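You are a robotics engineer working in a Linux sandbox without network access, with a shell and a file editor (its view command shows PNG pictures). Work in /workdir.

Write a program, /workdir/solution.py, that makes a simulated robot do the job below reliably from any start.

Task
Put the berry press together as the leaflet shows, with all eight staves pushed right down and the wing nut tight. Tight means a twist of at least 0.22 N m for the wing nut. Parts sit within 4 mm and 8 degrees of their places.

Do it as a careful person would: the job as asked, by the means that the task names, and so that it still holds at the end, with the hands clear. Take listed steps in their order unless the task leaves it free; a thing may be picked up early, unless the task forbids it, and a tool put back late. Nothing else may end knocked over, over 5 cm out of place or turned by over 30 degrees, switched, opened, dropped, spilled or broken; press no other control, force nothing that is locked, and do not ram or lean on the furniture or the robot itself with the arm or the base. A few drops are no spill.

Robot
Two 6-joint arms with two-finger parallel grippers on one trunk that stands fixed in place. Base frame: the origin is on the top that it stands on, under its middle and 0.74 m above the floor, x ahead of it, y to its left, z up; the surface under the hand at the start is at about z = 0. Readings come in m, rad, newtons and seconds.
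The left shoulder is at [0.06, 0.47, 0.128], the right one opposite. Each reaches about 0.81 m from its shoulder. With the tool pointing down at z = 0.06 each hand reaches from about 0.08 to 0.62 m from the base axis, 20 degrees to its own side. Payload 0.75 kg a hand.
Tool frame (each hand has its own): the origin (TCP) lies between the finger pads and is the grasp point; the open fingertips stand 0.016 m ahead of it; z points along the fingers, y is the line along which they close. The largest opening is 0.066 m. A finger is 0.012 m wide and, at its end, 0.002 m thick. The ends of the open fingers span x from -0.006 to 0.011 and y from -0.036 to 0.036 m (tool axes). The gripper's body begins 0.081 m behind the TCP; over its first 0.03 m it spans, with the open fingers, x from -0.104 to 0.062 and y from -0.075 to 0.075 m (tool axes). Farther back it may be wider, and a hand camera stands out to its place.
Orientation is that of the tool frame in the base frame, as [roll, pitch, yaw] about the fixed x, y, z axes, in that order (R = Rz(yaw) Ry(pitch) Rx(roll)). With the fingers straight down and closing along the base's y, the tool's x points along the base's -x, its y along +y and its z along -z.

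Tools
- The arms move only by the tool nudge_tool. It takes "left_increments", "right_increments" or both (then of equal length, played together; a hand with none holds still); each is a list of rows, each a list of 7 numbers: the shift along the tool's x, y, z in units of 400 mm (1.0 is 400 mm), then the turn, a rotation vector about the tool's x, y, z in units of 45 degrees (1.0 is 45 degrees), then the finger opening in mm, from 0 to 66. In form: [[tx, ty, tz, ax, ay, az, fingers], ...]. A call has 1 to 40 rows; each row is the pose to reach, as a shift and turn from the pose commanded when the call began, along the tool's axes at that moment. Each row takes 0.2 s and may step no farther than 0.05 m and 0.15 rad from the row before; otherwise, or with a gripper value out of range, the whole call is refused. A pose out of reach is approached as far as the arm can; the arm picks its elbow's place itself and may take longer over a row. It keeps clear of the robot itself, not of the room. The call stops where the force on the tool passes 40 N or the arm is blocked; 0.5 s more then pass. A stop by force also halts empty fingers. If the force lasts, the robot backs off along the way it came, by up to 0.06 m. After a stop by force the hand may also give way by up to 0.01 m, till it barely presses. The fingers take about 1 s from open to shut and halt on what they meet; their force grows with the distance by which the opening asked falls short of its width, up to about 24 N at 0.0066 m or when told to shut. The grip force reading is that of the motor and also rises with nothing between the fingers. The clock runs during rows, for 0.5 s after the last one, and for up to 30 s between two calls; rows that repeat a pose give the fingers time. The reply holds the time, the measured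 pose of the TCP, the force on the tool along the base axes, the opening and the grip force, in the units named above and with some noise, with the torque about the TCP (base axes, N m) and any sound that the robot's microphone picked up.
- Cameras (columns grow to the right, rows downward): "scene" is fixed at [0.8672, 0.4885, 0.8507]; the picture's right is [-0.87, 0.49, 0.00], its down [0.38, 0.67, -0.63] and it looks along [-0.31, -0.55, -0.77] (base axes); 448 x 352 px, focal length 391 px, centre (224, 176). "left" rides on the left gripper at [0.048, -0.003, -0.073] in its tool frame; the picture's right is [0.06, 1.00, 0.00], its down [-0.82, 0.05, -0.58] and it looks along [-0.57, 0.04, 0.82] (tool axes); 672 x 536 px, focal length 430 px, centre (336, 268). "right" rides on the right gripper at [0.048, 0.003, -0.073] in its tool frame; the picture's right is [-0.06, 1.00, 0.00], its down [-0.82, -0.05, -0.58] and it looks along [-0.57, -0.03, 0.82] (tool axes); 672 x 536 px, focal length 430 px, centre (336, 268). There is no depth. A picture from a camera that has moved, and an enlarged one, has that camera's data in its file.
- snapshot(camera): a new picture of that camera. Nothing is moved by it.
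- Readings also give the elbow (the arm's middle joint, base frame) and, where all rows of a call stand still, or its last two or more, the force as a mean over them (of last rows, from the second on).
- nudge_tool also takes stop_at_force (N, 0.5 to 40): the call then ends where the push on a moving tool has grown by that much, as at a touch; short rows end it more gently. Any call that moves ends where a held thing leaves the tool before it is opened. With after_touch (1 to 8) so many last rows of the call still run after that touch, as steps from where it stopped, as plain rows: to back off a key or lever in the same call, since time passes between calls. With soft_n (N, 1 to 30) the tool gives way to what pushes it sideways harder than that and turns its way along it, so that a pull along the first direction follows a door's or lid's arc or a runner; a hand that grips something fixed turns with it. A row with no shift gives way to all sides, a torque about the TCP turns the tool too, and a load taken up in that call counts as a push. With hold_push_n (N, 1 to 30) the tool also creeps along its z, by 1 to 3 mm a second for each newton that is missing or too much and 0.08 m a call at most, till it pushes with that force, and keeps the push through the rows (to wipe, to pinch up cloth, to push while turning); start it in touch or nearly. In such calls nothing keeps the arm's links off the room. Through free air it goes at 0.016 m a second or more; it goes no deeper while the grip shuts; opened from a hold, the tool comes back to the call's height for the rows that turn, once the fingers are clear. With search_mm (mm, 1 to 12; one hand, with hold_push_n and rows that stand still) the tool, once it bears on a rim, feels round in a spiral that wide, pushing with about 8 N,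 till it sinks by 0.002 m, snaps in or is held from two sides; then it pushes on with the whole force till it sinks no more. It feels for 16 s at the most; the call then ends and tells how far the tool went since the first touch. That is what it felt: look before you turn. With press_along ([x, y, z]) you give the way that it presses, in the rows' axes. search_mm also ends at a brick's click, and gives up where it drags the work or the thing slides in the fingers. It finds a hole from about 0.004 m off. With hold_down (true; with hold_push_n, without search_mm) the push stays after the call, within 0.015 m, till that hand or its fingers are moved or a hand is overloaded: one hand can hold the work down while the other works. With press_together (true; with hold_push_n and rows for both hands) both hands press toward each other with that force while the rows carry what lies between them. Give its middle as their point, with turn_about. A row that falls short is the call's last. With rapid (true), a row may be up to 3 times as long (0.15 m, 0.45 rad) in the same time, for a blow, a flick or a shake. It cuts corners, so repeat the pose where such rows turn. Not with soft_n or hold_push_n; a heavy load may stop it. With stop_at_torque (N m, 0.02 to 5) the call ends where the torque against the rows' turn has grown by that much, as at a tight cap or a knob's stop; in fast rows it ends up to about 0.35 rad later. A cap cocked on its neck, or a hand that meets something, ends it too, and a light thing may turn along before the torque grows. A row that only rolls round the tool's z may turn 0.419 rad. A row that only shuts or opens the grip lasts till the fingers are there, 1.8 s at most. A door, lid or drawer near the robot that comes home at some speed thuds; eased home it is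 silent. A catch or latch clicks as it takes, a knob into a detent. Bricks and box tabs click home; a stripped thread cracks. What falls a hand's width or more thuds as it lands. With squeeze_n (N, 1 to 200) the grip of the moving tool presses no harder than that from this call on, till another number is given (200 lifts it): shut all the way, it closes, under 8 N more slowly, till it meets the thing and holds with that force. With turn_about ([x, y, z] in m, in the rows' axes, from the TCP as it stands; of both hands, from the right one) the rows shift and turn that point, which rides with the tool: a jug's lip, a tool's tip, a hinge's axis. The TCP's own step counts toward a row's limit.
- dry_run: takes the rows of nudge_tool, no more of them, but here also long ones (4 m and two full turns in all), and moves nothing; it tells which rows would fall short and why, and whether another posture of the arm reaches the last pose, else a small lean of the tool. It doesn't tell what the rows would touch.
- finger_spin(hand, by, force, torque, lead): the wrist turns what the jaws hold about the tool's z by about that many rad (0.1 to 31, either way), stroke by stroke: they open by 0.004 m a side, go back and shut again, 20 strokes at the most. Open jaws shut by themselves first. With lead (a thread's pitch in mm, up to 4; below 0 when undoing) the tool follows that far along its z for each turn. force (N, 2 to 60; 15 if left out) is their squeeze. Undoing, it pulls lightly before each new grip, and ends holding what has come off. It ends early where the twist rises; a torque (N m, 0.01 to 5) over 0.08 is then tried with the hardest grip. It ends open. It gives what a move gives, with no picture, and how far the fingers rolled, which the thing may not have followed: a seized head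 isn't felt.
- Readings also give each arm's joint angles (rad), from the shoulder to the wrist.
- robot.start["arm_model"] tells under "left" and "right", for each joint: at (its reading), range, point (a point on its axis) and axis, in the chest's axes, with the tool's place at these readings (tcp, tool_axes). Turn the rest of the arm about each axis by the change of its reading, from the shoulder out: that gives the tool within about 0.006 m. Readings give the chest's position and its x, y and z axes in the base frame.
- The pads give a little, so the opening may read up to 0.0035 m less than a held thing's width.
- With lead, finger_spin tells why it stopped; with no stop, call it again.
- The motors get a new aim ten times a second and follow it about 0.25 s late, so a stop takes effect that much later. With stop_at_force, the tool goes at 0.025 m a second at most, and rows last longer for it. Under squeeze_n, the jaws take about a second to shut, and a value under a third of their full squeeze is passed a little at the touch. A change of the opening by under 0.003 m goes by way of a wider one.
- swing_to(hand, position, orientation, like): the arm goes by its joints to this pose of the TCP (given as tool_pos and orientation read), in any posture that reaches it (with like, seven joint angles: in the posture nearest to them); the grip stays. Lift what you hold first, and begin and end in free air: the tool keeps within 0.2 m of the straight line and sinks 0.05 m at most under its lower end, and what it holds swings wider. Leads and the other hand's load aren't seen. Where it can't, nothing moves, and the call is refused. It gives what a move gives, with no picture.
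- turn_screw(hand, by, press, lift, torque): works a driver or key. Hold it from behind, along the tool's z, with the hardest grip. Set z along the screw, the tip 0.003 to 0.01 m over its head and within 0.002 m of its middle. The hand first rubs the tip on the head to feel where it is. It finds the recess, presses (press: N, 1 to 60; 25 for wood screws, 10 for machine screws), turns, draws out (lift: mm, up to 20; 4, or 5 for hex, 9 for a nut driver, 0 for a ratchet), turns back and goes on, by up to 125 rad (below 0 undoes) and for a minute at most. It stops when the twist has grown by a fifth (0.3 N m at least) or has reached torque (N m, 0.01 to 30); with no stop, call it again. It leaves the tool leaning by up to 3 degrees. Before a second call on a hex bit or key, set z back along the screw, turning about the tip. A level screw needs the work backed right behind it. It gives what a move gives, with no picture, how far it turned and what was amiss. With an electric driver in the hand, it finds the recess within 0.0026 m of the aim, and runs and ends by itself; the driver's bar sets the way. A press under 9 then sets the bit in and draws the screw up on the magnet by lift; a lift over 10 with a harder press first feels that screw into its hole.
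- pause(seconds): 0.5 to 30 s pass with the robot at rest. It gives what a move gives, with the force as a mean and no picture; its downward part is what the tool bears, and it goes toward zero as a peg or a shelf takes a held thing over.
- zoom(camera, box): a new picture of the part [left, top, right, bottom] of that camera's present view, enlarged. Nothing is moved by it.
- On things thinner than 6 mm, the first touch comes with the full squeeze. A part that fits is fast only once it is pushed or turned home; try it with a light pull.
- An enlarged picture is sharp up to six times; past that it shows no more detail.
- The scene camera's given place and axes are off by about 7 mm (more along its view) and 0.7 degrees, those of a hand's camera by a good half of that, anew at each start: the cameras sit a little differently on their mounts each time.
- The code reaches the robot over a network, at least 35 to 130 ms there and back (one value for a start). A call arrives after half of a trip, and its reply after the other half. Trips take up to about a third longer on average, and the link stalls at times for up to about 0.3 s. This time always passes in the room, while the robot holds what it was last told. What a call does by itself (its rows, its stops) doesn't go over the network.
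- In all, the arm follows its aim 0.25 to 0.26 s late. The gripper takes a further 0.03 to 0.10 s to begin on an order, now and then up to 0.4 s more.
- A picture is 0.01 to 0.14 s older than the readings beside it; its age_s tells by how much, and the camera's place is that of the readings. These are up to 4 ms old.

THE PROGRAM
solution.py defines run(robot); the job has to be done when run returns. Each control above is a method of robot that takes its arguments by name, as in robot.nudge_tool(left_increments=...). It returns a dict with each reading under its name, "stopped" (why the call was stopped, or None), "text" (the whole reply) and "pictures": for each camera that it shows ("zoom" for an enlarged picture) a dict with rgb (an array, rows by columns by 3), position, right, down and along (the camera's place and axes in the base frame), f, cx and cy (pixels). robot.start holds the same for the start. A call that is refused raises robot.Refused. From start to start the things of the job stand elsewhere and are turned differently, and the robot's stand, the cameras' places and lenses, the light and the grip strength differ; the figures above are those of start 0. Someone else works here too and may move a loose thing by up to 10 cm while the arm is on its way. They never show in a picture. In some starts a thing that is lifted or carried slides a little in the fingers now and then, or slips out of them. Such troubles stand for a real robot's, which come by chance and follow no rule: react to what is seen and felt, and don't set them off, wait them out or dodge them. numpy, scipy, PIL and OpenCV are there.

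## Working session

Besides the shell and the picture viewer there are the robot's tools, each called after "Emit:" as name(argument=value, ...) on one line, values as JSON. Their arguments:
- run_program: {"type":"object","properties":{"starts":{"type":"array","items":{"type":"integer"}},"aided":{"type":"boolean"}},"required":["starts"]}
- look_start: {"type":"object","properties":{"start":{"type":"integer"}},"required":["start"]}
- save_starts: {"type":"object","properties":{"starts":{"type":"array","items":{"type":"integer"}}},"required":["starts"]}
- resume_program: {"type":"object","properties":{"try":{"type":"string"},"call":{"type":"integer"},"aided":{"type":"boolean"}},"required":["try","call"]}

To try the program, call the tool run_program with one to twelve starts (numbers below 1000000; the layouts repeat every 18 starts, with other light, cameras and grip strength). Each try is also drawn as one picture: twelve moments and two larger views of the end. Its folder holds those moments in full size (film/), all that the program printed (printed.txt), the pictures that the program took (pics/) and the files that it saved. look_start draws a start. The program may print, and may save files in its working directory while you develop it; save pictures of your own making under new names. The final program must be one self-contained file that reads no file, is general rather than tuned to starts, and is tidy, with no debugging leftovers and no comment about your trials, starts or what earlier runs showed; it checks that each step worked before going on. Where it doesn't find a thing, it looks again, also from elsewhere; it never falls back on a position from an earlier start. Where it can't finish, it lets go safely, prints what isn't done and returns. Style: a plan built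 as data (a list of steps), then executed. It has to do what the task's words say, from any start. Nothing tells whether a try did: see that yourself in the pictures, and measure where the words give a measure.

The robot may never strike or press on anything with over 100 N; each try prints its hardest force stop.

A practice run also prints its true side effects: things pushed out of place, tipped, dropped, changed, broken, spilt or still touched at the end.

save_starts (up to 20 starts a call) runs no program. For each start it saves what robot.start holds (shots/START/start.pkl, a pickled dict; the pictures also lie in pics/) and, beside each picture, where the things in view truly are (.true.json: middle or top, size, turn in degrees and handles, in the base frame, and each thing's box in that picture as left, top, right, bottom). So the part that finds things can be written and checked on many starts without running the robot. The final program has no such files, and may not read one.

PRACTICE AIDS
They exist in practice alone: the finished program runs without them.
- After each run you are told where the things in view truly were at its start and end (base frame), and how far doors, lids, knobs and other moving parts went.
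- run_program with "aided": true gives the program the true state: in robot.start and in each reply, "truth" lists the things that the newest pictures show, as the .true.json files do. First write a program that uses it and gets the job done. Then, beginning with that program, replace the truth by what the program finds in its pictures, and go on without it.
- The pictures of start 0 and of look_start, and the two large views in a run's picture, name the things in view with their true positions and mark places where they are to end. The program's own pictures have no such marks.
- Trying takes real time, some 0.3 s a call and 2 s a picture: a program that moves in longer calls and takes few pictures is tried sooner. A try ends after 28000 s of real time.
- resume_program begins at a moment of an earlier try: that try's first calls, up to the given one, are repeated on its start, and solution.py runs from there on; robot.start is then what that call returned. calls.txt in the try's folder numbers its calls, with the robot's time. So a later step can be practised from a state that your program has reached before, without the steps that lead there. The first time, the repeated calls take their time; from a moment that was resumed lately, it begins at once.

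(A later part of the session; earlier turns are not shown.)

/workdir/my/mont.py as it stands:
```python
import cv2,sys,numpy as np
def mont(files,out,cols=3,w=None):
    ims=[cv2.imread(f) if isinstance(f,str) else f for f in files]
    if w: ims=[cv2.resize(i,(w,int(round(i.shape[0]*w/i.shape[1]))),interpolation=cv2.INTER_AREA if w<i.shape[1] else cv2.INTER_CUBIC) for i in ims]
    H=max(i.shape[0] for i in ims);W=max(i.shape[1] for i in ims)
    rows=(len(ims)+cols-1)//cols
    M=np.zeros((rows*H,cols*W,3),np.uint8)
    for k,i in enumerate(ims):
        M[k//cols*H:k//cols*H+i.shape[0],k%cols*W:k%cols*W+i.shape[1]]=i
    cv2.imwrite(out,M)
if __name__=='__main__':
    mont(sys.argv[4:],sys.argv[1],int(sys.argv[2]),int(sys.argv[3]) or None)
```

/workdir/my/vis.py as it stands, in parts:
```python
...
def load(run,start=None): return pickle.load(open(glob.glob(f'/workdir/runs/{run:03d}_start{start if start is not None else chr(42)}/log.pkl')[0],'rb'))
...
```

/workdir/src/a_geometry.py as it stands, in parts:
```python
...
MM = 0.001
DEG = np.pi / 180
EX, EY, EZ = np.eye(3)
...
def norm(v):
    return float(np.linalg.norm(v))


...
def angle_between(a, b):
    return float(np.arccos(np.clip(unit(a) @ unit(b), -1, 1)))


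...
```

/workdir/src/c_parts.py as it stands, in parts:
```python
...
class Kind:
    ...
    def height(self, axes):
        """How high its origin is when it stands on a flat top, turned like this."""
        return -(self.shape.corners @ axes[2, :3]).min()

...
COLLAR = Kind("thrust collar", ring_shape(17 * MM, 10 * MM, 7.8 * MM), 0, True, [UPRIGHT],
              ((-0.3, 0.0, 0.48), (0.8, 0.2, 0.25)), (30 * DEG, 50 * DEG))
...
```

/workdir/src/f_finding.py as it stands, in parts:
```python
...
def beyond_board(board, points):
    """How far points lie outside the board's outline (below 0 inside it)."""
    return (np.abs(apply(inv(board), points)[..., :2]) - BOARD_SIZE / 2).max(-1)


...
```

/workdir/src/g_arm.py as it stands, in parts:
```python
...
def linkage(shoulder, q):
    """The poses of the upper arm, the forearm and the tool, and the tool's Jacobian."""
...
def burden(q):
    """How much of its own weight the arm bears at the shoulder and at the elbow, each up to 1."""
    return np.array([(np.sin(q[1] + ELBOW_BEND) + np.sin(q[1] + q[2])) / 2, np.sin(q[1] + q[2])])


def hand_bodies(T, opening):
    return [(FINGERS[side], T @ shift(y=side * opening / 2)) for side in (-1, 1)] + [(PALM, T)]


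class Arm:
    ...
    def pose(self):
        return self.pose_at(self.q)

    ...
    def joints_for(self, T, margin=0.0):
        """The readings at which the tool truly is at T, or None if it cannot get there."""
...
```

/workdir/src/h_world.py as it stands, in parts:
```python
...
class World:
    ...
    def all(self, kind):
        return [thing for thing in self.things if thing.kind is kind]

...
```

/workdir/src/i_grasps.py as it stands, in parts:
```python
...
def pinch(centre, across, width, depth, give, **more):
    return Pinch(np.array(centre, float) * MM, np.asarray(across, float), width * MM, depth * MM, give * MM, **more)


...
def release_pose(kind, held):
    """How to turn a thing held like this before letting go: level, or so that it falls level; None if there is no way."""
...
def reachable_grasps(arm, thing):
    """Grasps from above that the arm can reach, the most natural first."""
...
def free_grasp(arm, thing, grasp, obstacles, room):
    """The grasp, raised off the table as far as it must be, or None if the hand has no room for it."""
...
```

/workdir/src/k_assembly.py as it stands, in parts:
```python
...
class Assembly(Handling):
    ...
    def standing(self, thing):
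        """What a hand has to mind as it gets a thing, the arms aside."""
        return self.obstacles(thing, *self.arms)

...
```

View /workdir/my/a.png

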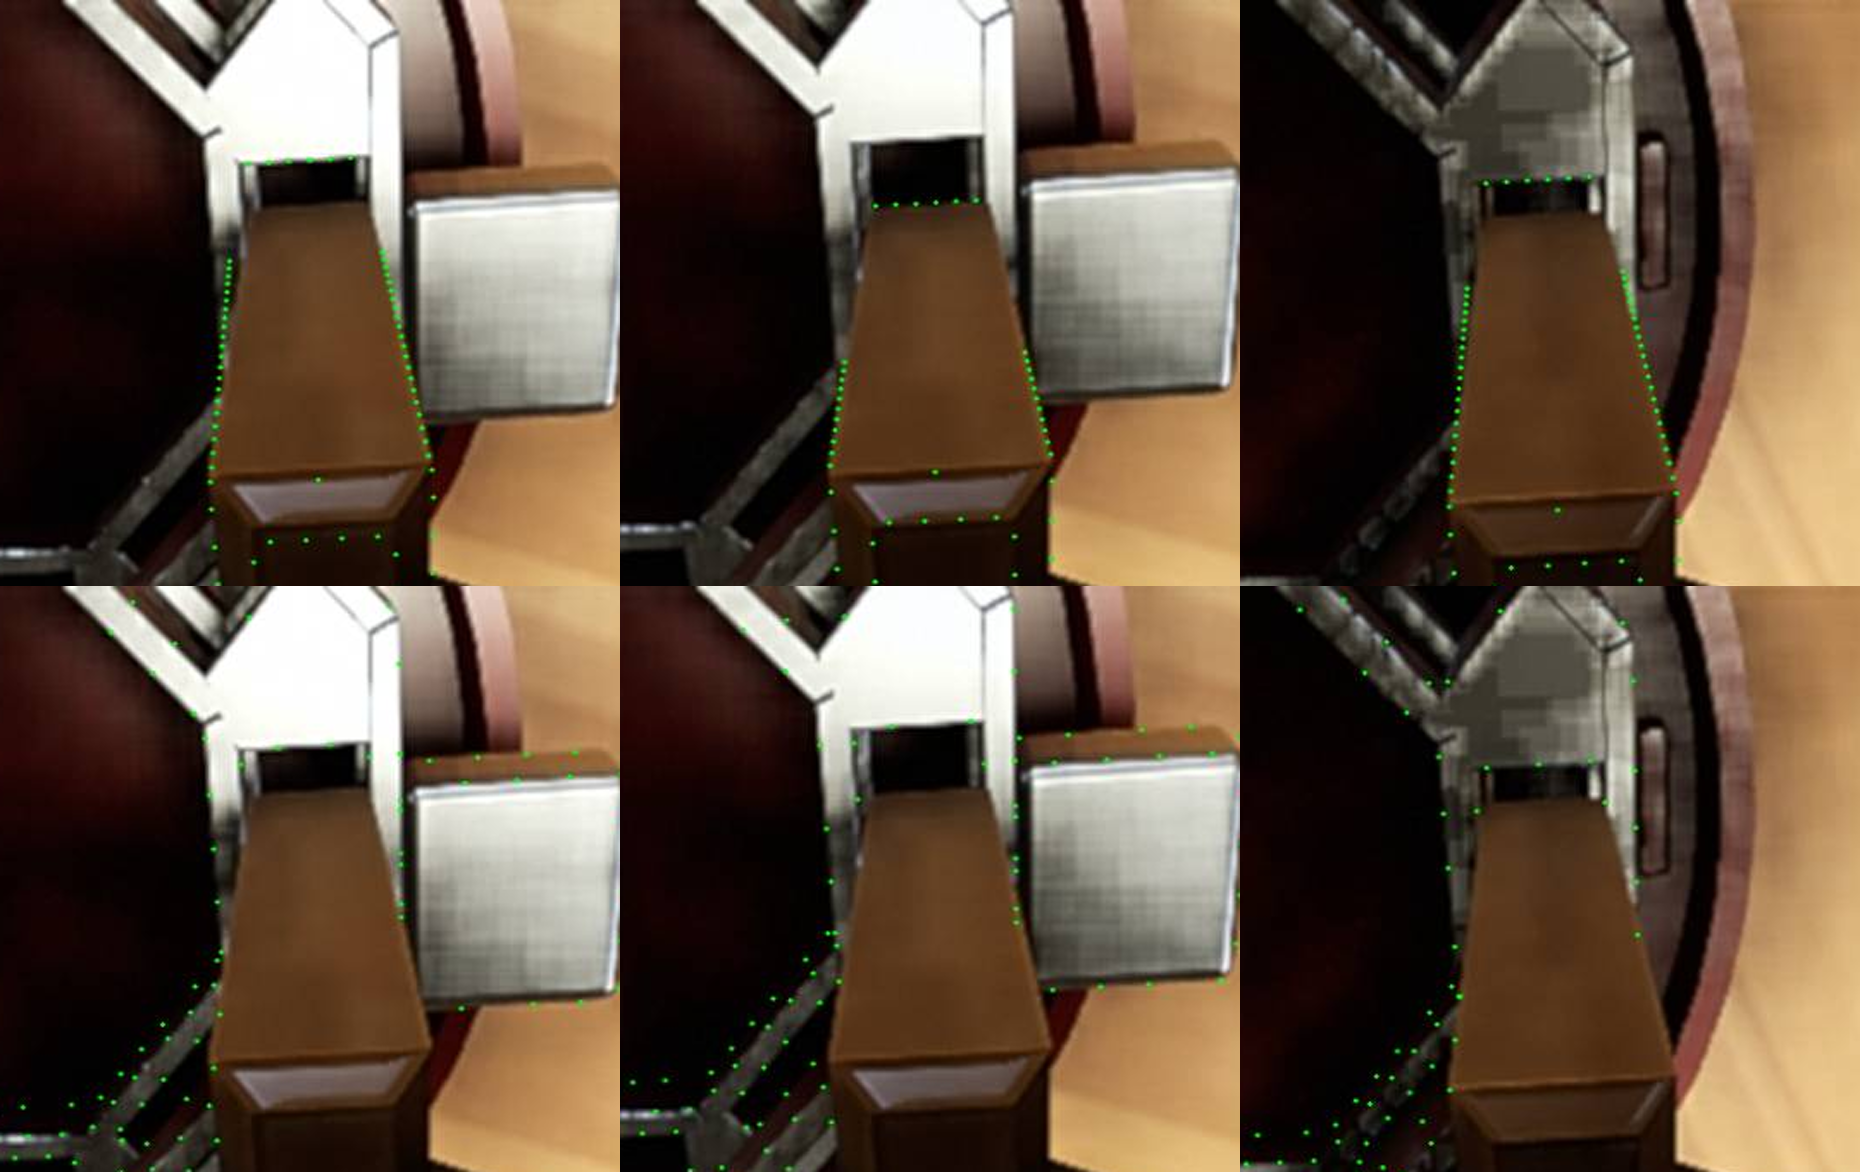

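```bash
cd /workdir/runs; sed -n '/step 4/,$p' 013_start3/log.txt | grep -v 'see#.*\(pan\|cage\)' | cut -c1-130 | sed -n '15,200p' | awk '{print}' | head -90; head -50 013_start0/log.txt | tail -28 | cut -c1-150
```

```text
[164 353]   r 9 rows at [365.  17. 147.] err [-1.  -0.3 -1.7] 0.1° dq [ 1. -1.  6.  3. -4. -2.] w30.0
[164 353] shut_on right stave 
[167 358]   l 7 rows at [433.  91. 147.] err [1.5 1.2 0.2] 0.4° dq [-3. -3.  3. -4. -4. -0.] w46.0
[168 364]   r 24 rows at [ 417. -194.  198.] err [ 0.3 -1.5  1.5] 0.3° dq [-2. -7.  5. -1. -4. -1.] w9.8
[168 364] enter stave 
[168 364] line_up stave  
[169 364]   see#132 right>stave ok 0.61 n100 [-0.1 -0.6 -0.6] [ 0.1 -0.5 -0.1] sd [1.1 2.  1.9]
[170 367]   r 10 rows at [ 417. -191.  190.] err [ 0.4  0.5 -0.1] 0.3° dq [ 1.  0. -0. -3. -2.  5.] w9.8
[171 367]   see#135 right>stave ok 0.57 n115 [-0.4 -1.2  0.2] [-2.2  0.8 -0.1] sd [0.7 1.4 1.2]
[172 370]   r 10 rows at [ 417. -192.  190.] err [ 0.1  0.5 -0.2] 0.3° dq [-1.  3. -3.  4.  2. -3.] w9.8
[173 370]   see#138 right>stave ok 0.55 n100 [ 0.5  1.3 -0.3] [ 2.1 -0.9  0. ] sd [0.7 1.4 1.2]
[174 374]   r 10 rows at [ 417. -192.  190.] err [ 0.2 -0.3 -0.1] 0.3° dq [ 1.  3. -4. -4.  5.  3.] w9.8
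[175 374]   see#141 right>stave ok 0.58 n106 [-0.6 -0.8  0.6] [-0.8  0.7 -0. ] sd [0.7 1.4 1.2]
[176 377]   r 10 rows at [ 416. -191.  189.] err [-0.8  0.2 -0.2] 0.4° dq [ 2. -3.  5. -2. -4. -4.] w9.8
[177 379]   r 7 rows at [ 416. -190.  184.] err [-0.4  1.2 10.3] 0.8° dq [ -0. -10. -19.   6.  16.  -0.] w9.8
[178 380]   r 3 rows at [ 415. -191.  200.] err [-1.5  0.6  3.9] 0.6° dq [ 1. -9.  0.  6.  0. -0.] w9.8
[178 380] line_up stave  
[179 380]   see#144 right>stave ok 0.58 n105 [ 0.1  0.6 -0.3] [ 0.5  0.3 -0.1] sd [0.7 1.4 1.1]
[180 383]   r 10 rows at [ 417. -192.  190.] err [ 0.7 -0.5  0.8] 0.1° dq [-1. -0. -2. -1.  1. -2.] w9.8
[181 386]   r 10 rows at [ 417. -192.  190.] err [0.2 0.3 0.5] 0.2° dq [ 1.  4. -8. -1.  8.  0.] w9.8
[182 386]   see#147 right>stave ok 0.59 n116 [-0.7 -1.   0.4] [-1.5  1.1 -0.1] sd [0.7 1.4 1.1]
[183 389]   r 10 rows at [ 417. -192.  189.] err [ 0.7 -0.3 -0.7] 0.3° dq [-2. -1.  4.  1. -7.  2.] w9.8
[184 392]   r 10 rows at [ 415. -192.  189.] err [-1.1  0.1 -0.7] 0.2° dq [ 0. -2.  5.  3. -2.  0.] w9.8
[185 394]   r 10 rows at [ 416. -192.  190.] err [0.1 0.1 0.5] 0.2° dq [ 1. -2.  1. -3. -2.  1.] w9.8
[186 394]   see#150 right>stave ok 0.59 n105 [ 0.7  1.  -0.4] [ 1.5 -1.   0.1] sd [0.7 1.4 1.1]
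[187 398]   r 10 rows at [ 416. -191.  190.] err [-0.4  0.3  0.4] 0.5° dq [-2.  0. -1.  8.  2.  0.] w9.8
[188 400]   r 10 rows at [ 416. -192.  189.] err [-0.1  0.2 -0.3] 0.2° dq [ 2. -1.  2. -3. -3.  1.] w9.8
[189 400]   see#153 right>stave ok 0.58 n116 [-0.5 -1.  -0.7] [-1.6  0.7  0.1] sd [0.7 1.4 1.1]
[190 404]   r 10 rows at [ 418. -192.  191.] err [1.7 0.1 0.1] 0.3° dq [-4.  6. -9.  4.  4. -6.] w9.8
[191 406]   r 10 rows at [ 416. -192.  189.] err [-0.6 -0.1 -1. ] 0.3° dq [ 1.  1.  1. -1.  2.  2.] w9.8
[192 409]   r 10 rows at [ 416. -192.  191.] err [ 0.1 -0.5  0.8] 0.2° dq [ 0. -2.  0. -2.  0.  1.] w9.8
[193 411]   r 7 rows at [ 416. -191.  184.] err [-0.4  0.8 10.1] 1.1° dq [  3. -15. -11.  -2.   7.   5.] w9.8
[194 412]   r 3 rows at [ 414. -191.  197.] err [-2.4  0.4  1.7] 0.4° dq [  4. -11.  11.   0.  -7.   1.] w9.8
[194 412] line_up stave  
[195 412]   see#156 right>stave ok 0.58 n108 [0.5 0.9 0.6] [ 1.3 -0.6 -0.1] sd [0.7 1.4 1.2]
[196 415]   r 10 rows at [ 415. -191.  190.] err [-0.7  0.6  0. ] 0.1° dq [ 2.  1. -1.  1.  2.  2.] w9.8
[197 418]   r 10 rows at [ 417. -192.  190.] err [0.6 0.3 0.5] 0.2° dq [ 0.  0. -2. -2. -1. -2.] w9.8
[198 421]   r 10 rows at [ 417. -193.  189.] err [ 0.5 -0.7 -1. ] 0.2° dq [-0.  1.  3. -3. -2. -1.] w9.8
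[199 423]   r 10 rows at [ 416. -192.  191.] err [-0.4 -0.   1. ] 0.4° dq [ 0. -6.  5.  0. -6.  3.] w9.8
[200 423]   see#159 right>stave ok 0.58 n107 [-0.  -0.1  0.2] [ 0.  -0.1  0. ] sd [0.7 1.4 1.2]
[201 426]   r 7 rows at [ 416. -192.  172.] err [-0.4  0.2 -0.6] 0.3° dq [ 2.  3. -3. -3.  4.  4.] w9.8
[202 428]   r 9 rows at [ 416. -191.  124.] err [0.2 0.7 3.1] 0.3° dq [ -0.   2. -14.   3.  16.  -0.] w9.8
[202 428] let_go right  cage
[204 431]   r 5 rows at [ 415. -190.  168.] err [-1.1  1.7  1.5] 0.3° dq [ 3. -2. -2.  3.  1. -1.] w18.1
[204 431] is_seated stave
[205 431]   see#162 right>stave ok 0.75 n66 [-0.2  0.6  1. ] [-0.5 -0.3 -0.1] sd [1.2 1.2 3. ]
[205 431] PRINT stave 0.7549367004180982 [ 0.44 -0.45  0.98] 0.5697882651812333
[205 431] ==== step 5 fit stave 3
[205 431] fetch_stave
[205 431] pick left stave 
[206 438]   l 20 rows at [415. 167.  87.] err [-0.3 -1.5  0.2] 0.5° dq [-0.  2. -5.  7.  3.  3.] w46.0
[207 438]   see#163 left>stave ok 0.76 n104 [0.2 0.5 0.6] [-0.2 -0.1  0.2] sd [0.9 0.8 0.8]
[207 438]   see#164 left>stave ok 0.73 n134 [ 0.7 -0.4 -0.7] [-0.   0.1  0.1] sd [0.6 0.6 0.7]
[207 438]   see#165 left>stave ok 0.74 n74 [ 0.4 -0.3  0.1] [0.  0.2 0.3] sd [2.  2.  0.8]
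[208 441]   l 9 rows at [416. 168.  33.] err [-0.4 -0.2  1.1] 0.0° dq [ 1. -3.  0.  0.  2.  0.] w46.0
[208 441] shut_on left stave 
[210 444]   l 5 rows at [415. 168.  72.] err [-0.8 -0.5 -4.7] 0.7° dq [ 2. 13. -4. -1.  4.  4.] w26.7
[211 450]   l 19 rows at [395.  60. 109.] err [ 0.5 -0.3 -1.5] 0.3° dq [ 0.  5. -4. -2.  0. -4.] w26.7
[212 450]   see#166 left>stave ok 0.81 n77 [-0.3 -0.1 -1.3] [ 0.6 -0.3 -0.1] sd [1.4 1.5 1.9]
[213 454]   r 19 rows at [349. -16. 190.] err [-0.6 -0.4 -2.3] 0.7° dq [ 0.  4. -2.  0.  9. -6.] w30.1
[214 454]   see#167 right>stave ok 0.76 n70 [ 0.3  0.1 -0.9] [ 0.2  0.3 -0.4] sd [1.  1.2 1.3]
[215 457]   r 9 rows at [366.  16. 149.] err [-0.1 -0.1 -1.4] 0.3° dq [ 1.  2.  0. -6. -0. 10.] w30.1
[215 457] shut_on right stave 
[218 462]   l 6 rows at [432.  93. 148.] err [1.1 3.2 1.2] 0.6° dq [ -4. -12.  14. -10.  -5.  -4.] w45.9
[219 468]   r 26 rows at [ 412. -231.  199.] err [0.7 0.3 2.5] 0.5° dq [-0. -4. -3.  0. -2. -1.] w9.7
[219 468] enter stave 
[219 468] line_up stave  
[220 468]   see#170 right>stave ok 0.59 n100 [ 0.2 -0.7 -1.1] [ 0.6 -0.   0.2] sd [1.  2.  1.9]
[221 471]   r 10 rows at [ 411. -231.  189.] err [-0.1 -0.2 -0.7] 0.4° dq [ 0.  4. -3. -1.  5.  0.] w9.7
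[222 471]   see#173 right>stave ok 0.58 n100 [ 0.   0.  -0.1] [-0.  -0.1  0. ] sd [0.7 1.5 1.2]
[223 475]   r 10 rows at [ 412. -230.  190.] err [ 0.3  0.3 -0.3] 0.4° dq [-1. -2.  4.  3. -7.  3.] w9.7
[224 477]   r 10 rows at [ 411. -230.  190.] err [-0.3  0.3  0. ] 0.2° dq [-0. -0.  0.  2.  0.  1.] w9.7
[225 479]   r 7 rows at [ 411. -230.  175.] err [-0.4  0.1  1.1] 0.2° dq [-1. -2. -1.  3.  2. -3.] w9.7
[226 482]   r 9 rows at [ 412. -230.  124.] err [0.8 0.6 4.2] 0.2° dq [ -1.  -0. -15.   2.  16.   1.] w9.7
[226 482] let_go right  cage
[228 485]   r 5 rows at [ 410. -229.  168.] err [-1.   1.5  3. ] 0.3° dq [ 4. -4. -4.  2.  4.  1.] w18.0
[228 485] is_seated stave
[229 485]   see#176 right>stave ok 0.76 n66 [-0.3  0.5  0.7] [-0.5 -0.4 -0.6] sd [1.2 1.2 3. ]
[229 485] PRINT stave 0.7614761872641755 [ 0.11 -0.56  0.7 ] 0.8649215899727618
[229 485] ==== end
[229 485] left offsets [-0.44  0.06 -0.15 -1.12  1.03 -2.75] [ 0.02 -0.13  2.89] [ 0.21 -0.08] mount [5.36 3.32 2.73] trim [-0.03 
[229 485] right offsets [-1.17 -0.72  0.35  3.97 -0.51 -2.79] [ 0.94 -1.56  1.45] [0.29 0.08] mount [-4.59 -2.83  5.09] trim [-0.1
[229 485] PRINT calls 229 sim 485 s real 694 s cpu 89 s
[19 51]   see#18 left>left+1 ok 0.79 n181 [-0.9 -0.   3. ] [-0.4 -0.1 -0.2] sd [3.6 3.6 3.5]
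[19 51]   see#19 left>stave+9 ok 0.68 n1659 [12.1 -5.2 -2.5] [-1.2  0.9  0.1] sd [23.7 23.9 12.1]
[19 51]   see#20 left>stave ok 0.65 n138 [0.5 0.1 1. ] [-0.2  0.   0.2] sd [2.  2.1 2.2]
[19 51]   see#21 left>stave ok 0.72 n132 [ 0.3 -0.  -1.2] [-0.1  0.3 -0.2] sd [1.  1.6 2.2]
[19 51]   see#22 left>stave FAIL 0.54 n136 [-0.4 -0.7  0.7] [ 0.2  0.1 -0. ] sd [0.8 0.6 1.6]
[19 51]   see#23 left>stave ok 0.91 n131 [-0.3  0.4  0.3] [-0.4  0.  -0. ] sd [0.8 0.6 1.5]
[19 51]   see#24 left>stave ok 0.59 n170 [-0.1  0.1 -0. ] [0.  0.1 0.1] sd [0.6 0.6 1.1]
[20 56]   l 17 rows at [309. 500. 277.] err [-1.4 -0.4 -0.7] 0.2° dq [ 1. -7.  8.  0. -4. -0.] w66.0
[20 56] inspect right 
[21 61]   r 19 rows at [ 478. -154.  209.] err [ 0.1  1.1 -0.7] 0.1° dq [ 2.  4. -5. -1.  1.  1.] w65.9
[22 61]   see#25 right>right+1 ok 0.75 n182 [-2.5  2.9  2.1] [ 0.6 -0.3  0.7] sd [3.5 3.6 3.5]
[22 61]   see#26 right>block+6 ok 0.72 n844 [ 1.5 -1.5 -3.1] [ 0.1 -1.1  3.6] sd [26.2 22.8 16.9]
[22 61]   see#27 right>block ok 0.91 n106 [-0.3  0.7 -2. ] [ 0.3  0.2 -0.1] sd [2.1 2.2 2.3]
[22 61]   see#28 right>pan ok 0.73 n499 [0.5 0.5 1.6] [ 0.  -0.1  0.2] sd [0.8 2.3 2.1]
[22 61]   see#29 right>stave FAIL 0.00 n0 [0. 0. 0.] [0. 0. 0.] sd [0.9 0.9 1.2]
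[22 61]   see#30 right>stave FAIL 0.00 n0 [0. 0. 0.] [0. 0. 0.] sd [1.2 0.9 1.4]
[22 61]   see#31 right>collar ok 0.68 n99 [-0.  -0.7 -1.2] [-0.9 -0.3  0.6] sd [1.1 1.9 2.8]
[23 67]   r 20 rows at [ 309. -501.  278.] err [-0.7 -0.7 -0.4] 0.4° dq [-7. -2.  3.  5. -1. -3.] w65.9
[23 67] search 
[23 67] ==== step 1 bring the pan within reach
[23 67] search 
[23 67] relay thrust collar right
[23 67] PRINT bring the pan within reach: neither hand can get at the thrust collar
[23 67] search 
[23 67] relay thrust collar right
[23 67] PRINT bring the pan within reach: neither hand can get at the thrust collar
[23 67] search 
[23 67] relay thrust collar right
```

```bash
cd /workdir; ls shots; df -h /workdir | tail -1; du -sh runs; cat my/vis.py; python3 - <<'E'
import json,glob,numpy as np
for st in sorted(map(int,[p.split('/')[-1] for p in glob.glob('/workdir/shots/*')])):
    f=glob.glob(f'/workdir/shots/{st}/pics/*scene.true.json')[0]; d=json.load(open(f)); d=d if isinstance(d,list) else d.get('things',d)
    out=[]
    for t in d:
        if 'centre' not in t: continue
        c=np.array(t['centre']); r=min(np.hypot(c[0]-.06,c[1]-s*.47) for s in(1,-1))
        if r>.68 and 'pan' not in t['name']: out.append('%s r%.3f %s'%(t['name'].split()[-1],r,c.round(3).tolist()))
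    print(st,'; '.join(out))
E
```

```text
0
1
10
11
12
13
14
15
16
17
2
3
4
5
6
7
8
9
/dev/vda        252G  2.2G   79G   3% /
617M	runs
import glob,pickle,sys,numpy as np,cv2,time
np.set_printoptions(precision=4,suppress=True,linewidth=170)
for f in sorted(glob.glob('/workdir/src/*.py')): exec(compile(open(f).read(),f,'exec'))
sys.path.insert(0,'/workdir/my')
from mont import mont
def overlay(view,things,others=(),scale=2,col=(0,255,0),im=None,crop=True,pad=25):
    if im is None: im=cv2.resize(np.ascontiguousarray(view.rgb[...,::-1]),None,fx=scale,fy=scale,interpolation=cv2.INTER_CUBIC)
    allp=[]
    for k,(s,T) in enumerate(things):
        _,px,n,_=visible_edges(view,s,T,[*others,*things[:k],*things[k+1:]])
        for p in px: cv2.circle(im,tuple(np.round(((p+.5)*scale-.5)*16).astype(int).tolist()),14,col,-1,cv2.LINE_AA,4)
        allp.append(px)
    allp=np.vstack(allp)
    if crop and len(allp):
        a=np.maximum((allp.min(0)-pad)*scale,0).astype(int);b=((allp.max(0)+pad)*scale).astype(int)
        im=im[a[1]:b[1],a[0]:b[0]]
    return im
def load(run,start=None): return pickle.load(open(glob.glob(f'/workdir/runs/{run:03d}_start{start if start is not None else chr(42)}/log.pkl')[0],'rb'))
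def mosaic(st):
    d=pickle.load(open(f'/workdir/shots/{st}/start.pkl','rb')); b=View.of(d['pictures']['scene'])
    M=cv2.imread(f'/workdir/shots/{st}/mosaic.png')[...,::-1].copy(); mask=np.zeros(M.shape[:2],bool)
    for k in range(1,4): mask[k*352-3:k*352+3]=1; mask[:,k*448-3:k*448+3]=1
    return View(M,b.f*4,(b.centre+.5)*4-.5,b.camera,mask),d
def truths(st):
    import json
    T={}
    for c in('scene','left','right'):
        for t in json.load(open(f'/workdir/shots/{st}/pics/000_{c}.true.json'))['things']:
            if t['centre'] not in [u['centre'] for u in T.setdefault(t['name'],[])]: T[t['name']].append(t)
    return T
def pan_pose(t): return pose([*t['centre'][:2],.014],turn(EZ,t['yaw']*DEG))@shift(y=.0115)
0 collar r0.736 [0.694, 0.097, 0.014]
1 block r0.720 [0.708, -0.156, 0.015]; collar r0.744 [0.672, -0.047, 0.019]
2 block r0.755 [0.657, -0.008, 0.022]
3 
4 block r0.740 [0.675, 0.059, 0.022]
5 tube r0.711 [0.633, -0.049, 0.039]; collar r0.714 [0.622, 0.03, 0.019]
6 block r0.744 [0.664, -0.035, 0.022]
7 collar r0.758 [0.655, -0.001, 0.019]
8 block r0.733 [0.651, -0.036, 0.022]
9 block r0.763 [0.667, -0.007, 0.022]
10 
11 plate r0.717 [0.724, -0.2, 0.031]; collar r0.718 [0.753, 0.282, 0.005]
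12 
13 collar r0.691 [0.716, 0.254, 0.019]
14 collar r0.752 [0.678, 0.041, 0.019]
15 collar r0.705 [0.67, 0.116, 0.019]
16 
17 block r0.681 [0.644, -0.119, 0.022]
```

Emit:
save_starts(starts=[18,19,25,36,43])

```text
shots/18: start.pkl, pics/000_scene.true.json, pics/000_right.true.json, pics/000_left.true.json
shots/19: start.pkl, pics/000_scene.true.json, pics/000_right.true.json, pics/000_left.true.json
shots/25: start.pkl, pics/000_scene.true.json, pics/000_right.true.json, pics/000_left.true.json
shots/36: start.pkl, pics/000_scene.true.json, pics/000_right.true.json, pics/000_left.true.json
shots/43: start.pkl, pics/000_scene.true.json, pics/000_right.true.json, pics/000_left.true.json
```

```bash
cd /workdir; python3 - <<'E'
import json,glob,numpy as np,pickle
for st in (0,18,36,1,19,7,25,43):
    d=json.load(open(f'/workdir/shots/{st}/pics/000_scene.true.json'))['things']
    print(st,[(t['name'].split()[-1],t['centre']) for t in d if t['name'].split()[-1] in('pan','collar','nut','tube')])
s=pickle.load(open('/workdir/shots/0/start.pkl','rb'))
for j in s['arm_model']['left']['joints'] if 'joints' in s['arm_model']['left'] else s['arm_model']['left'].items(): print(j)
E
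```

```text
0 [('pan', [0.55, -0.017, 0.1]), ('tube', [0.318, -0.238, 0.013]), ('collar', [0.694, 0.097, 0.014]), ('nut', [0.646, 0.195, 0.028])]
18 [('pan', [0.55, -0.017, 0.1]), ('tube', [0.318, -0.238, 0.013]), ('collar', [0.694, 0.097, 0.014]), ('nut', [0.646, 0.195, 0.028])]
36 [('pan', [0.55, -0.017, 0.1]), ('tube', [0.318, -0.238, 0.013]), ('collar', [0.694, 0.097, 0.014]), ('nut', [0.646, 0.195, 0.028])]
1 [('pan', [0.496, 0.0, 0.1]), ('tube', [0.335, -0.385, 0.025]), ('collar', [0.672, -0.047, 0.019]), ('nut', [0.62, 0.245, 0.028])]
19 [('pan', [0.496, 0.0, 0.1]), ('tube', [0.335, -0.385, 0.025]), ('collar', [0.672, -0.047, 0.019]), ('nut', [0.62, 0.245, 0.028])]
7 [('pan', [0.519, 0.066, 0.1]), ('tube', [0.308, -0.189, 0.025]), ('collar', [0.655, -0.001, 0.019]), ('nut', [0.614, 0.303, 0.028])]
25 [('pan', [0.519, 0.066, 0.1]), ('tube', [0.308, -0.189, 0.025]), ('collar', [0.655, -0.001, 0.019]), ('nut', [0.614, 0.303, 0.028])]
43 [('pan', [0.519, 0.066, 0.1]), ('tube', [0.308, -0.189, 0.025]), ('collar', [0.655, -0.001, 0.019]), ('nut', [0.614, 0.303, 0.028])]
('at', [0.8683, 0.06056, 0.0, 1.42227, 0.0, 1.67552, 0.86324])
('range', [[-3.05433, 3.05433], [-1.81514, 1.22173], [0.0, 0.0], [0.03491, 3.10669], [-3.05433, 3.05433], [-1.8326, 2.19911], [-3.05433, 3.05433]])
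('point', [[0.06, 0.47, -0.048], [0.06, 0.47, 0.0], [0.06, 0.47, 0.0], [0.1101, 0.4108, 0.2959], [0.2388, 0.2587, 0.3135], [0.3032, 0.1827, 0.3223], [0.3021, 0.184, 0.2175]])
('axis', [[0.0, 0.0, -1.0], [0.7633, 0.6461, 0.0], [0.0, 0.0, 0.0], [0.7633, 0.6461, 0.0], [-0.6436, 0.7603, -0.088], [0.7633, 0.6461, 0.0], [0.0108, -0.0127, 0.9999]])
('slides', [False, False, False, False, False, False, False])
('tcp', [0.3011, 0.1852, 0.1226])
('tool_axes', [[-0.9999, 0.0044, 0.0101], [0.0045, 0.9999, 0.0127], [-0.01, 0.0127, -0.9999]])
```

```bash
cd /workdir/my; cat > ck.py <<'E'
from vis import *
import pickle
class _Robot:
    class Refused(Exception): pass
_G=globals()
class _U(pickle.Unpickler):
    def persistent_load(s,p): return _Robot() if p[0]=='robot' else _G[p[1]] if p[0]=='g' else _G[p[1]].shape
def ck(run,k): return _U(open(glob.glob(f'/workdir/runs/{run}/ck{k}.pkl')[0],'rb')).load()[0]
E
cat > t20.py <<'E'
from ck import *
job=ck('013_start0',1); t=job.all(COLLAR)[0]; print(t.pose, beyond_board(job.board.pose,t.position)); arm=job.helper
gs=reachable_grasps(arm,t); print(len(gs)); ob=job.standing(t)
for g in gs:
    T=t.pose@g.tool
    print('tilt %.0f acr %.0f'%(angle_between(T[:3,2],-EZ)/DEG,np.arcsin(T[2,1])/DEG),'w',g.pinch.width,'fing %.1f palm %.1f'%(ob.height(hand_bodies(T,g.opening)[:2]+hand_bodies(T,g.pinch.width)[:2])/MM,ob.height(hand_bodies(T,g.opening)[2:])/MM),free_grasp(arm,t,g,ob,2.5*MM) is not None,release_pose(COLLAR,g.held) is not None,arm.joints_for(T))
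E
OMP_NUM_THREADS=1 python3 t20.py
```

```text
[[ 0.8205 -0.011   0.5716  0.6899]
 [ 0.0178  0.9998 -0.0063  0.0979]
 [-0.5714  0.0153  0.8205  0.013 ]
 [ 0.      0.      0.      1.    ]] 0.010969504257565349
11
tilt 49 acr -8 w 0.034 fing -1.4 palm 6.4 False True [ 0.5699  1.049   0.7788 -0.3775  0.5114  0.6938]
tilt 46 acr -16 w 0.034 fing -1.7 palm 11.8 True True [ 0.468   1.0787  0.6919  0.3085  0.5996 -0.0155]
tilt 49 acr 8 w 0.034 fing -3.6 palm -28.2 False True [ 0.5735  1.0363  0.8194 -0.4025  0.4872 -2.4181]
tilt 41 acr 8 w 0.034 fing -1.4 palm -9.9 False True [ 0.5571  1.123   0.5802 -0.1835  0.7339 -2.6357]
tilt 53 acr -16 w 0.034 fing -2.5 palm -0.7 False True [ 0.4794  1.0038  0.9077  0.388   0.3312 -0.099 ]
tilt 56 acr -8 w 0.034 fing -3.5 palm -6.6 False True [ 0.586   1.0079  0.9356 -0.7899  0.3422  1.1056]
tilt 55 acr -1 w 0.034 fing -4.3 palm -41.6 False True [ 0.6706  1.1566  0.6414 -0.8738  0.7385 -1.9737]
tilt 56 acr 8 w 0.034 fing -5.9 palm -46.2 False True [ 0.5894  1.0039  0.9613 -0.8392  0.3301 -1.9822]
tilt 52 acr 23 w 0.034 fing -7.6 palm -33.1 False True [0.3848 1.1159 0.692  0.8158 0.6785 2.5836]
tilt 55 acr 1 w 0.034 fing -2.5 palm -3.3 False True [ 0.6669  1.1695  0.5986 -0.8477  0.7545  1.1309]
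tilt 52 acr -23 w 0.034 fing -4.7 palm 1.5 False True [ 0.3838  1.1406  0.6284  0.7846  0.7071 -0.5173]
```

```bash
cd /workdir/my; cat > t21.py <<'E'
from vis import *
D=np.loadtxt('/workdir/runs/013_start3/wrench.txt'); D=D[(D[:,0]<0)&(D[:,1]>0)]
q,c,w=D[:,2:8],D[:,8:14],D[:,14:20]; sh=np.array([.06,-.47,.128])
tau=np.array([linkage(sh,a)[3].T@b for a,b in zip(q,w)]); lag=c-q
for j in range(6):
    A=np.c_[lag[:,j],np.ones(len(q)),[burden(x) for x in q]]
    k,*_=np.linalg.lstsq(A,tau[:,j],rcond=None); print(j,k,'res',(A@k-tau[:,j]).std(),'sd',tau[:,j].std(), 'lag sd',lag[:,j].std())
i=np.argsort(-np.linalg.norm(w[:,:3],axis=1))[:12]
for k in sorted(i): print(k,w[k].round(2),(lag[k]*1e3).round(0))
E
OMP_NUM_THREADS=1 python3 t21.py
```

```text
0 [-66.9994  -0.8155   0.6194   0.5068] res 0.27184884517380364 sd 0.530335355383686 lag sd 0.00695365429483168
1 [-89.525    6.4598  -7.1311  -3.4965] res 1.790680316335902 sd 2.1867165537602418 lag sd 0.01489476182135225
2 [-221.508    22.4524   -2.4254  -23.2721] res 1.5680435490493583 sd 2.4222347796782344 lag sd 0.00786629179590889
3 [-33.7221   1.7584  -0.2842  -1.6096] res 0.14784389430400424 sd 0.2037829449089234 lag sd 0.0037337315338089533
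4 [ 95.5211  30.9261  -4.3517 -28.5691] res 1.477885840569916 sd 1.6974001457355625 lag sd 0.005350740460904349
5 [-7.3065  0.2563  0.0099 -0.2725] res 0.0398193626022726 sd 0.054831503512187164 lag sd 0.005045519755226787
15 [10.9  16.9  -2.2  -0.27  0.13  0.08] [-51. -34.   4. -18.   3.  19.]
24 [14.8  11.2   4.7  -0.19  0.25 -0.02] [  1. -41.   4.   5.  -8.  -1.]
38 [-2.2  -0.3  19.7  -0.23  0.04 -0.25] [  1.  15.   5.   2. -11. -21.]
39 [-4.3  -2.3  18.7  -0.17 -1.12 -0.36] [  1.  14.   5.   2.  -9. -30.]
44 [13.9  11.1   5.   -0.22  0.12 -0.01] [  1. -36.   1.   3.  -5.  -0.]
45 [14.3  11.4   3.6  -0.2   0.11 -0.06] [  4. -34.  -0.   1.  -4.   2.]
52 [14.   11.3   3.1  -0.2   0.12 -0.05] [  5. -37.   4.   0.  -5.   1.]
63 [13.7  11.4   3.7  -0.23  0.13 -0.01] [  4. -32.  -6.  -1.  -1.  -1.]
81 [14.3  11.1   3.5  -0.25  0.15 -0.02] [  2. -38.   3.   4.  -6.   1.]
87 [13.8  11.5   3.9  -0.26  0.11  0.01] [  2. -34.  -3.   3.  -4.  -1.]
100 [ 0.9   1.7  18.8  -0.21  0.49  0.  ] [  1.   7.  11.  -1. -13.   1.]
112 [ 0.8   0.6  18.6  -0.18  0.42 -0.09] [ 1.  9.  7.  4. -7. -5.]
```

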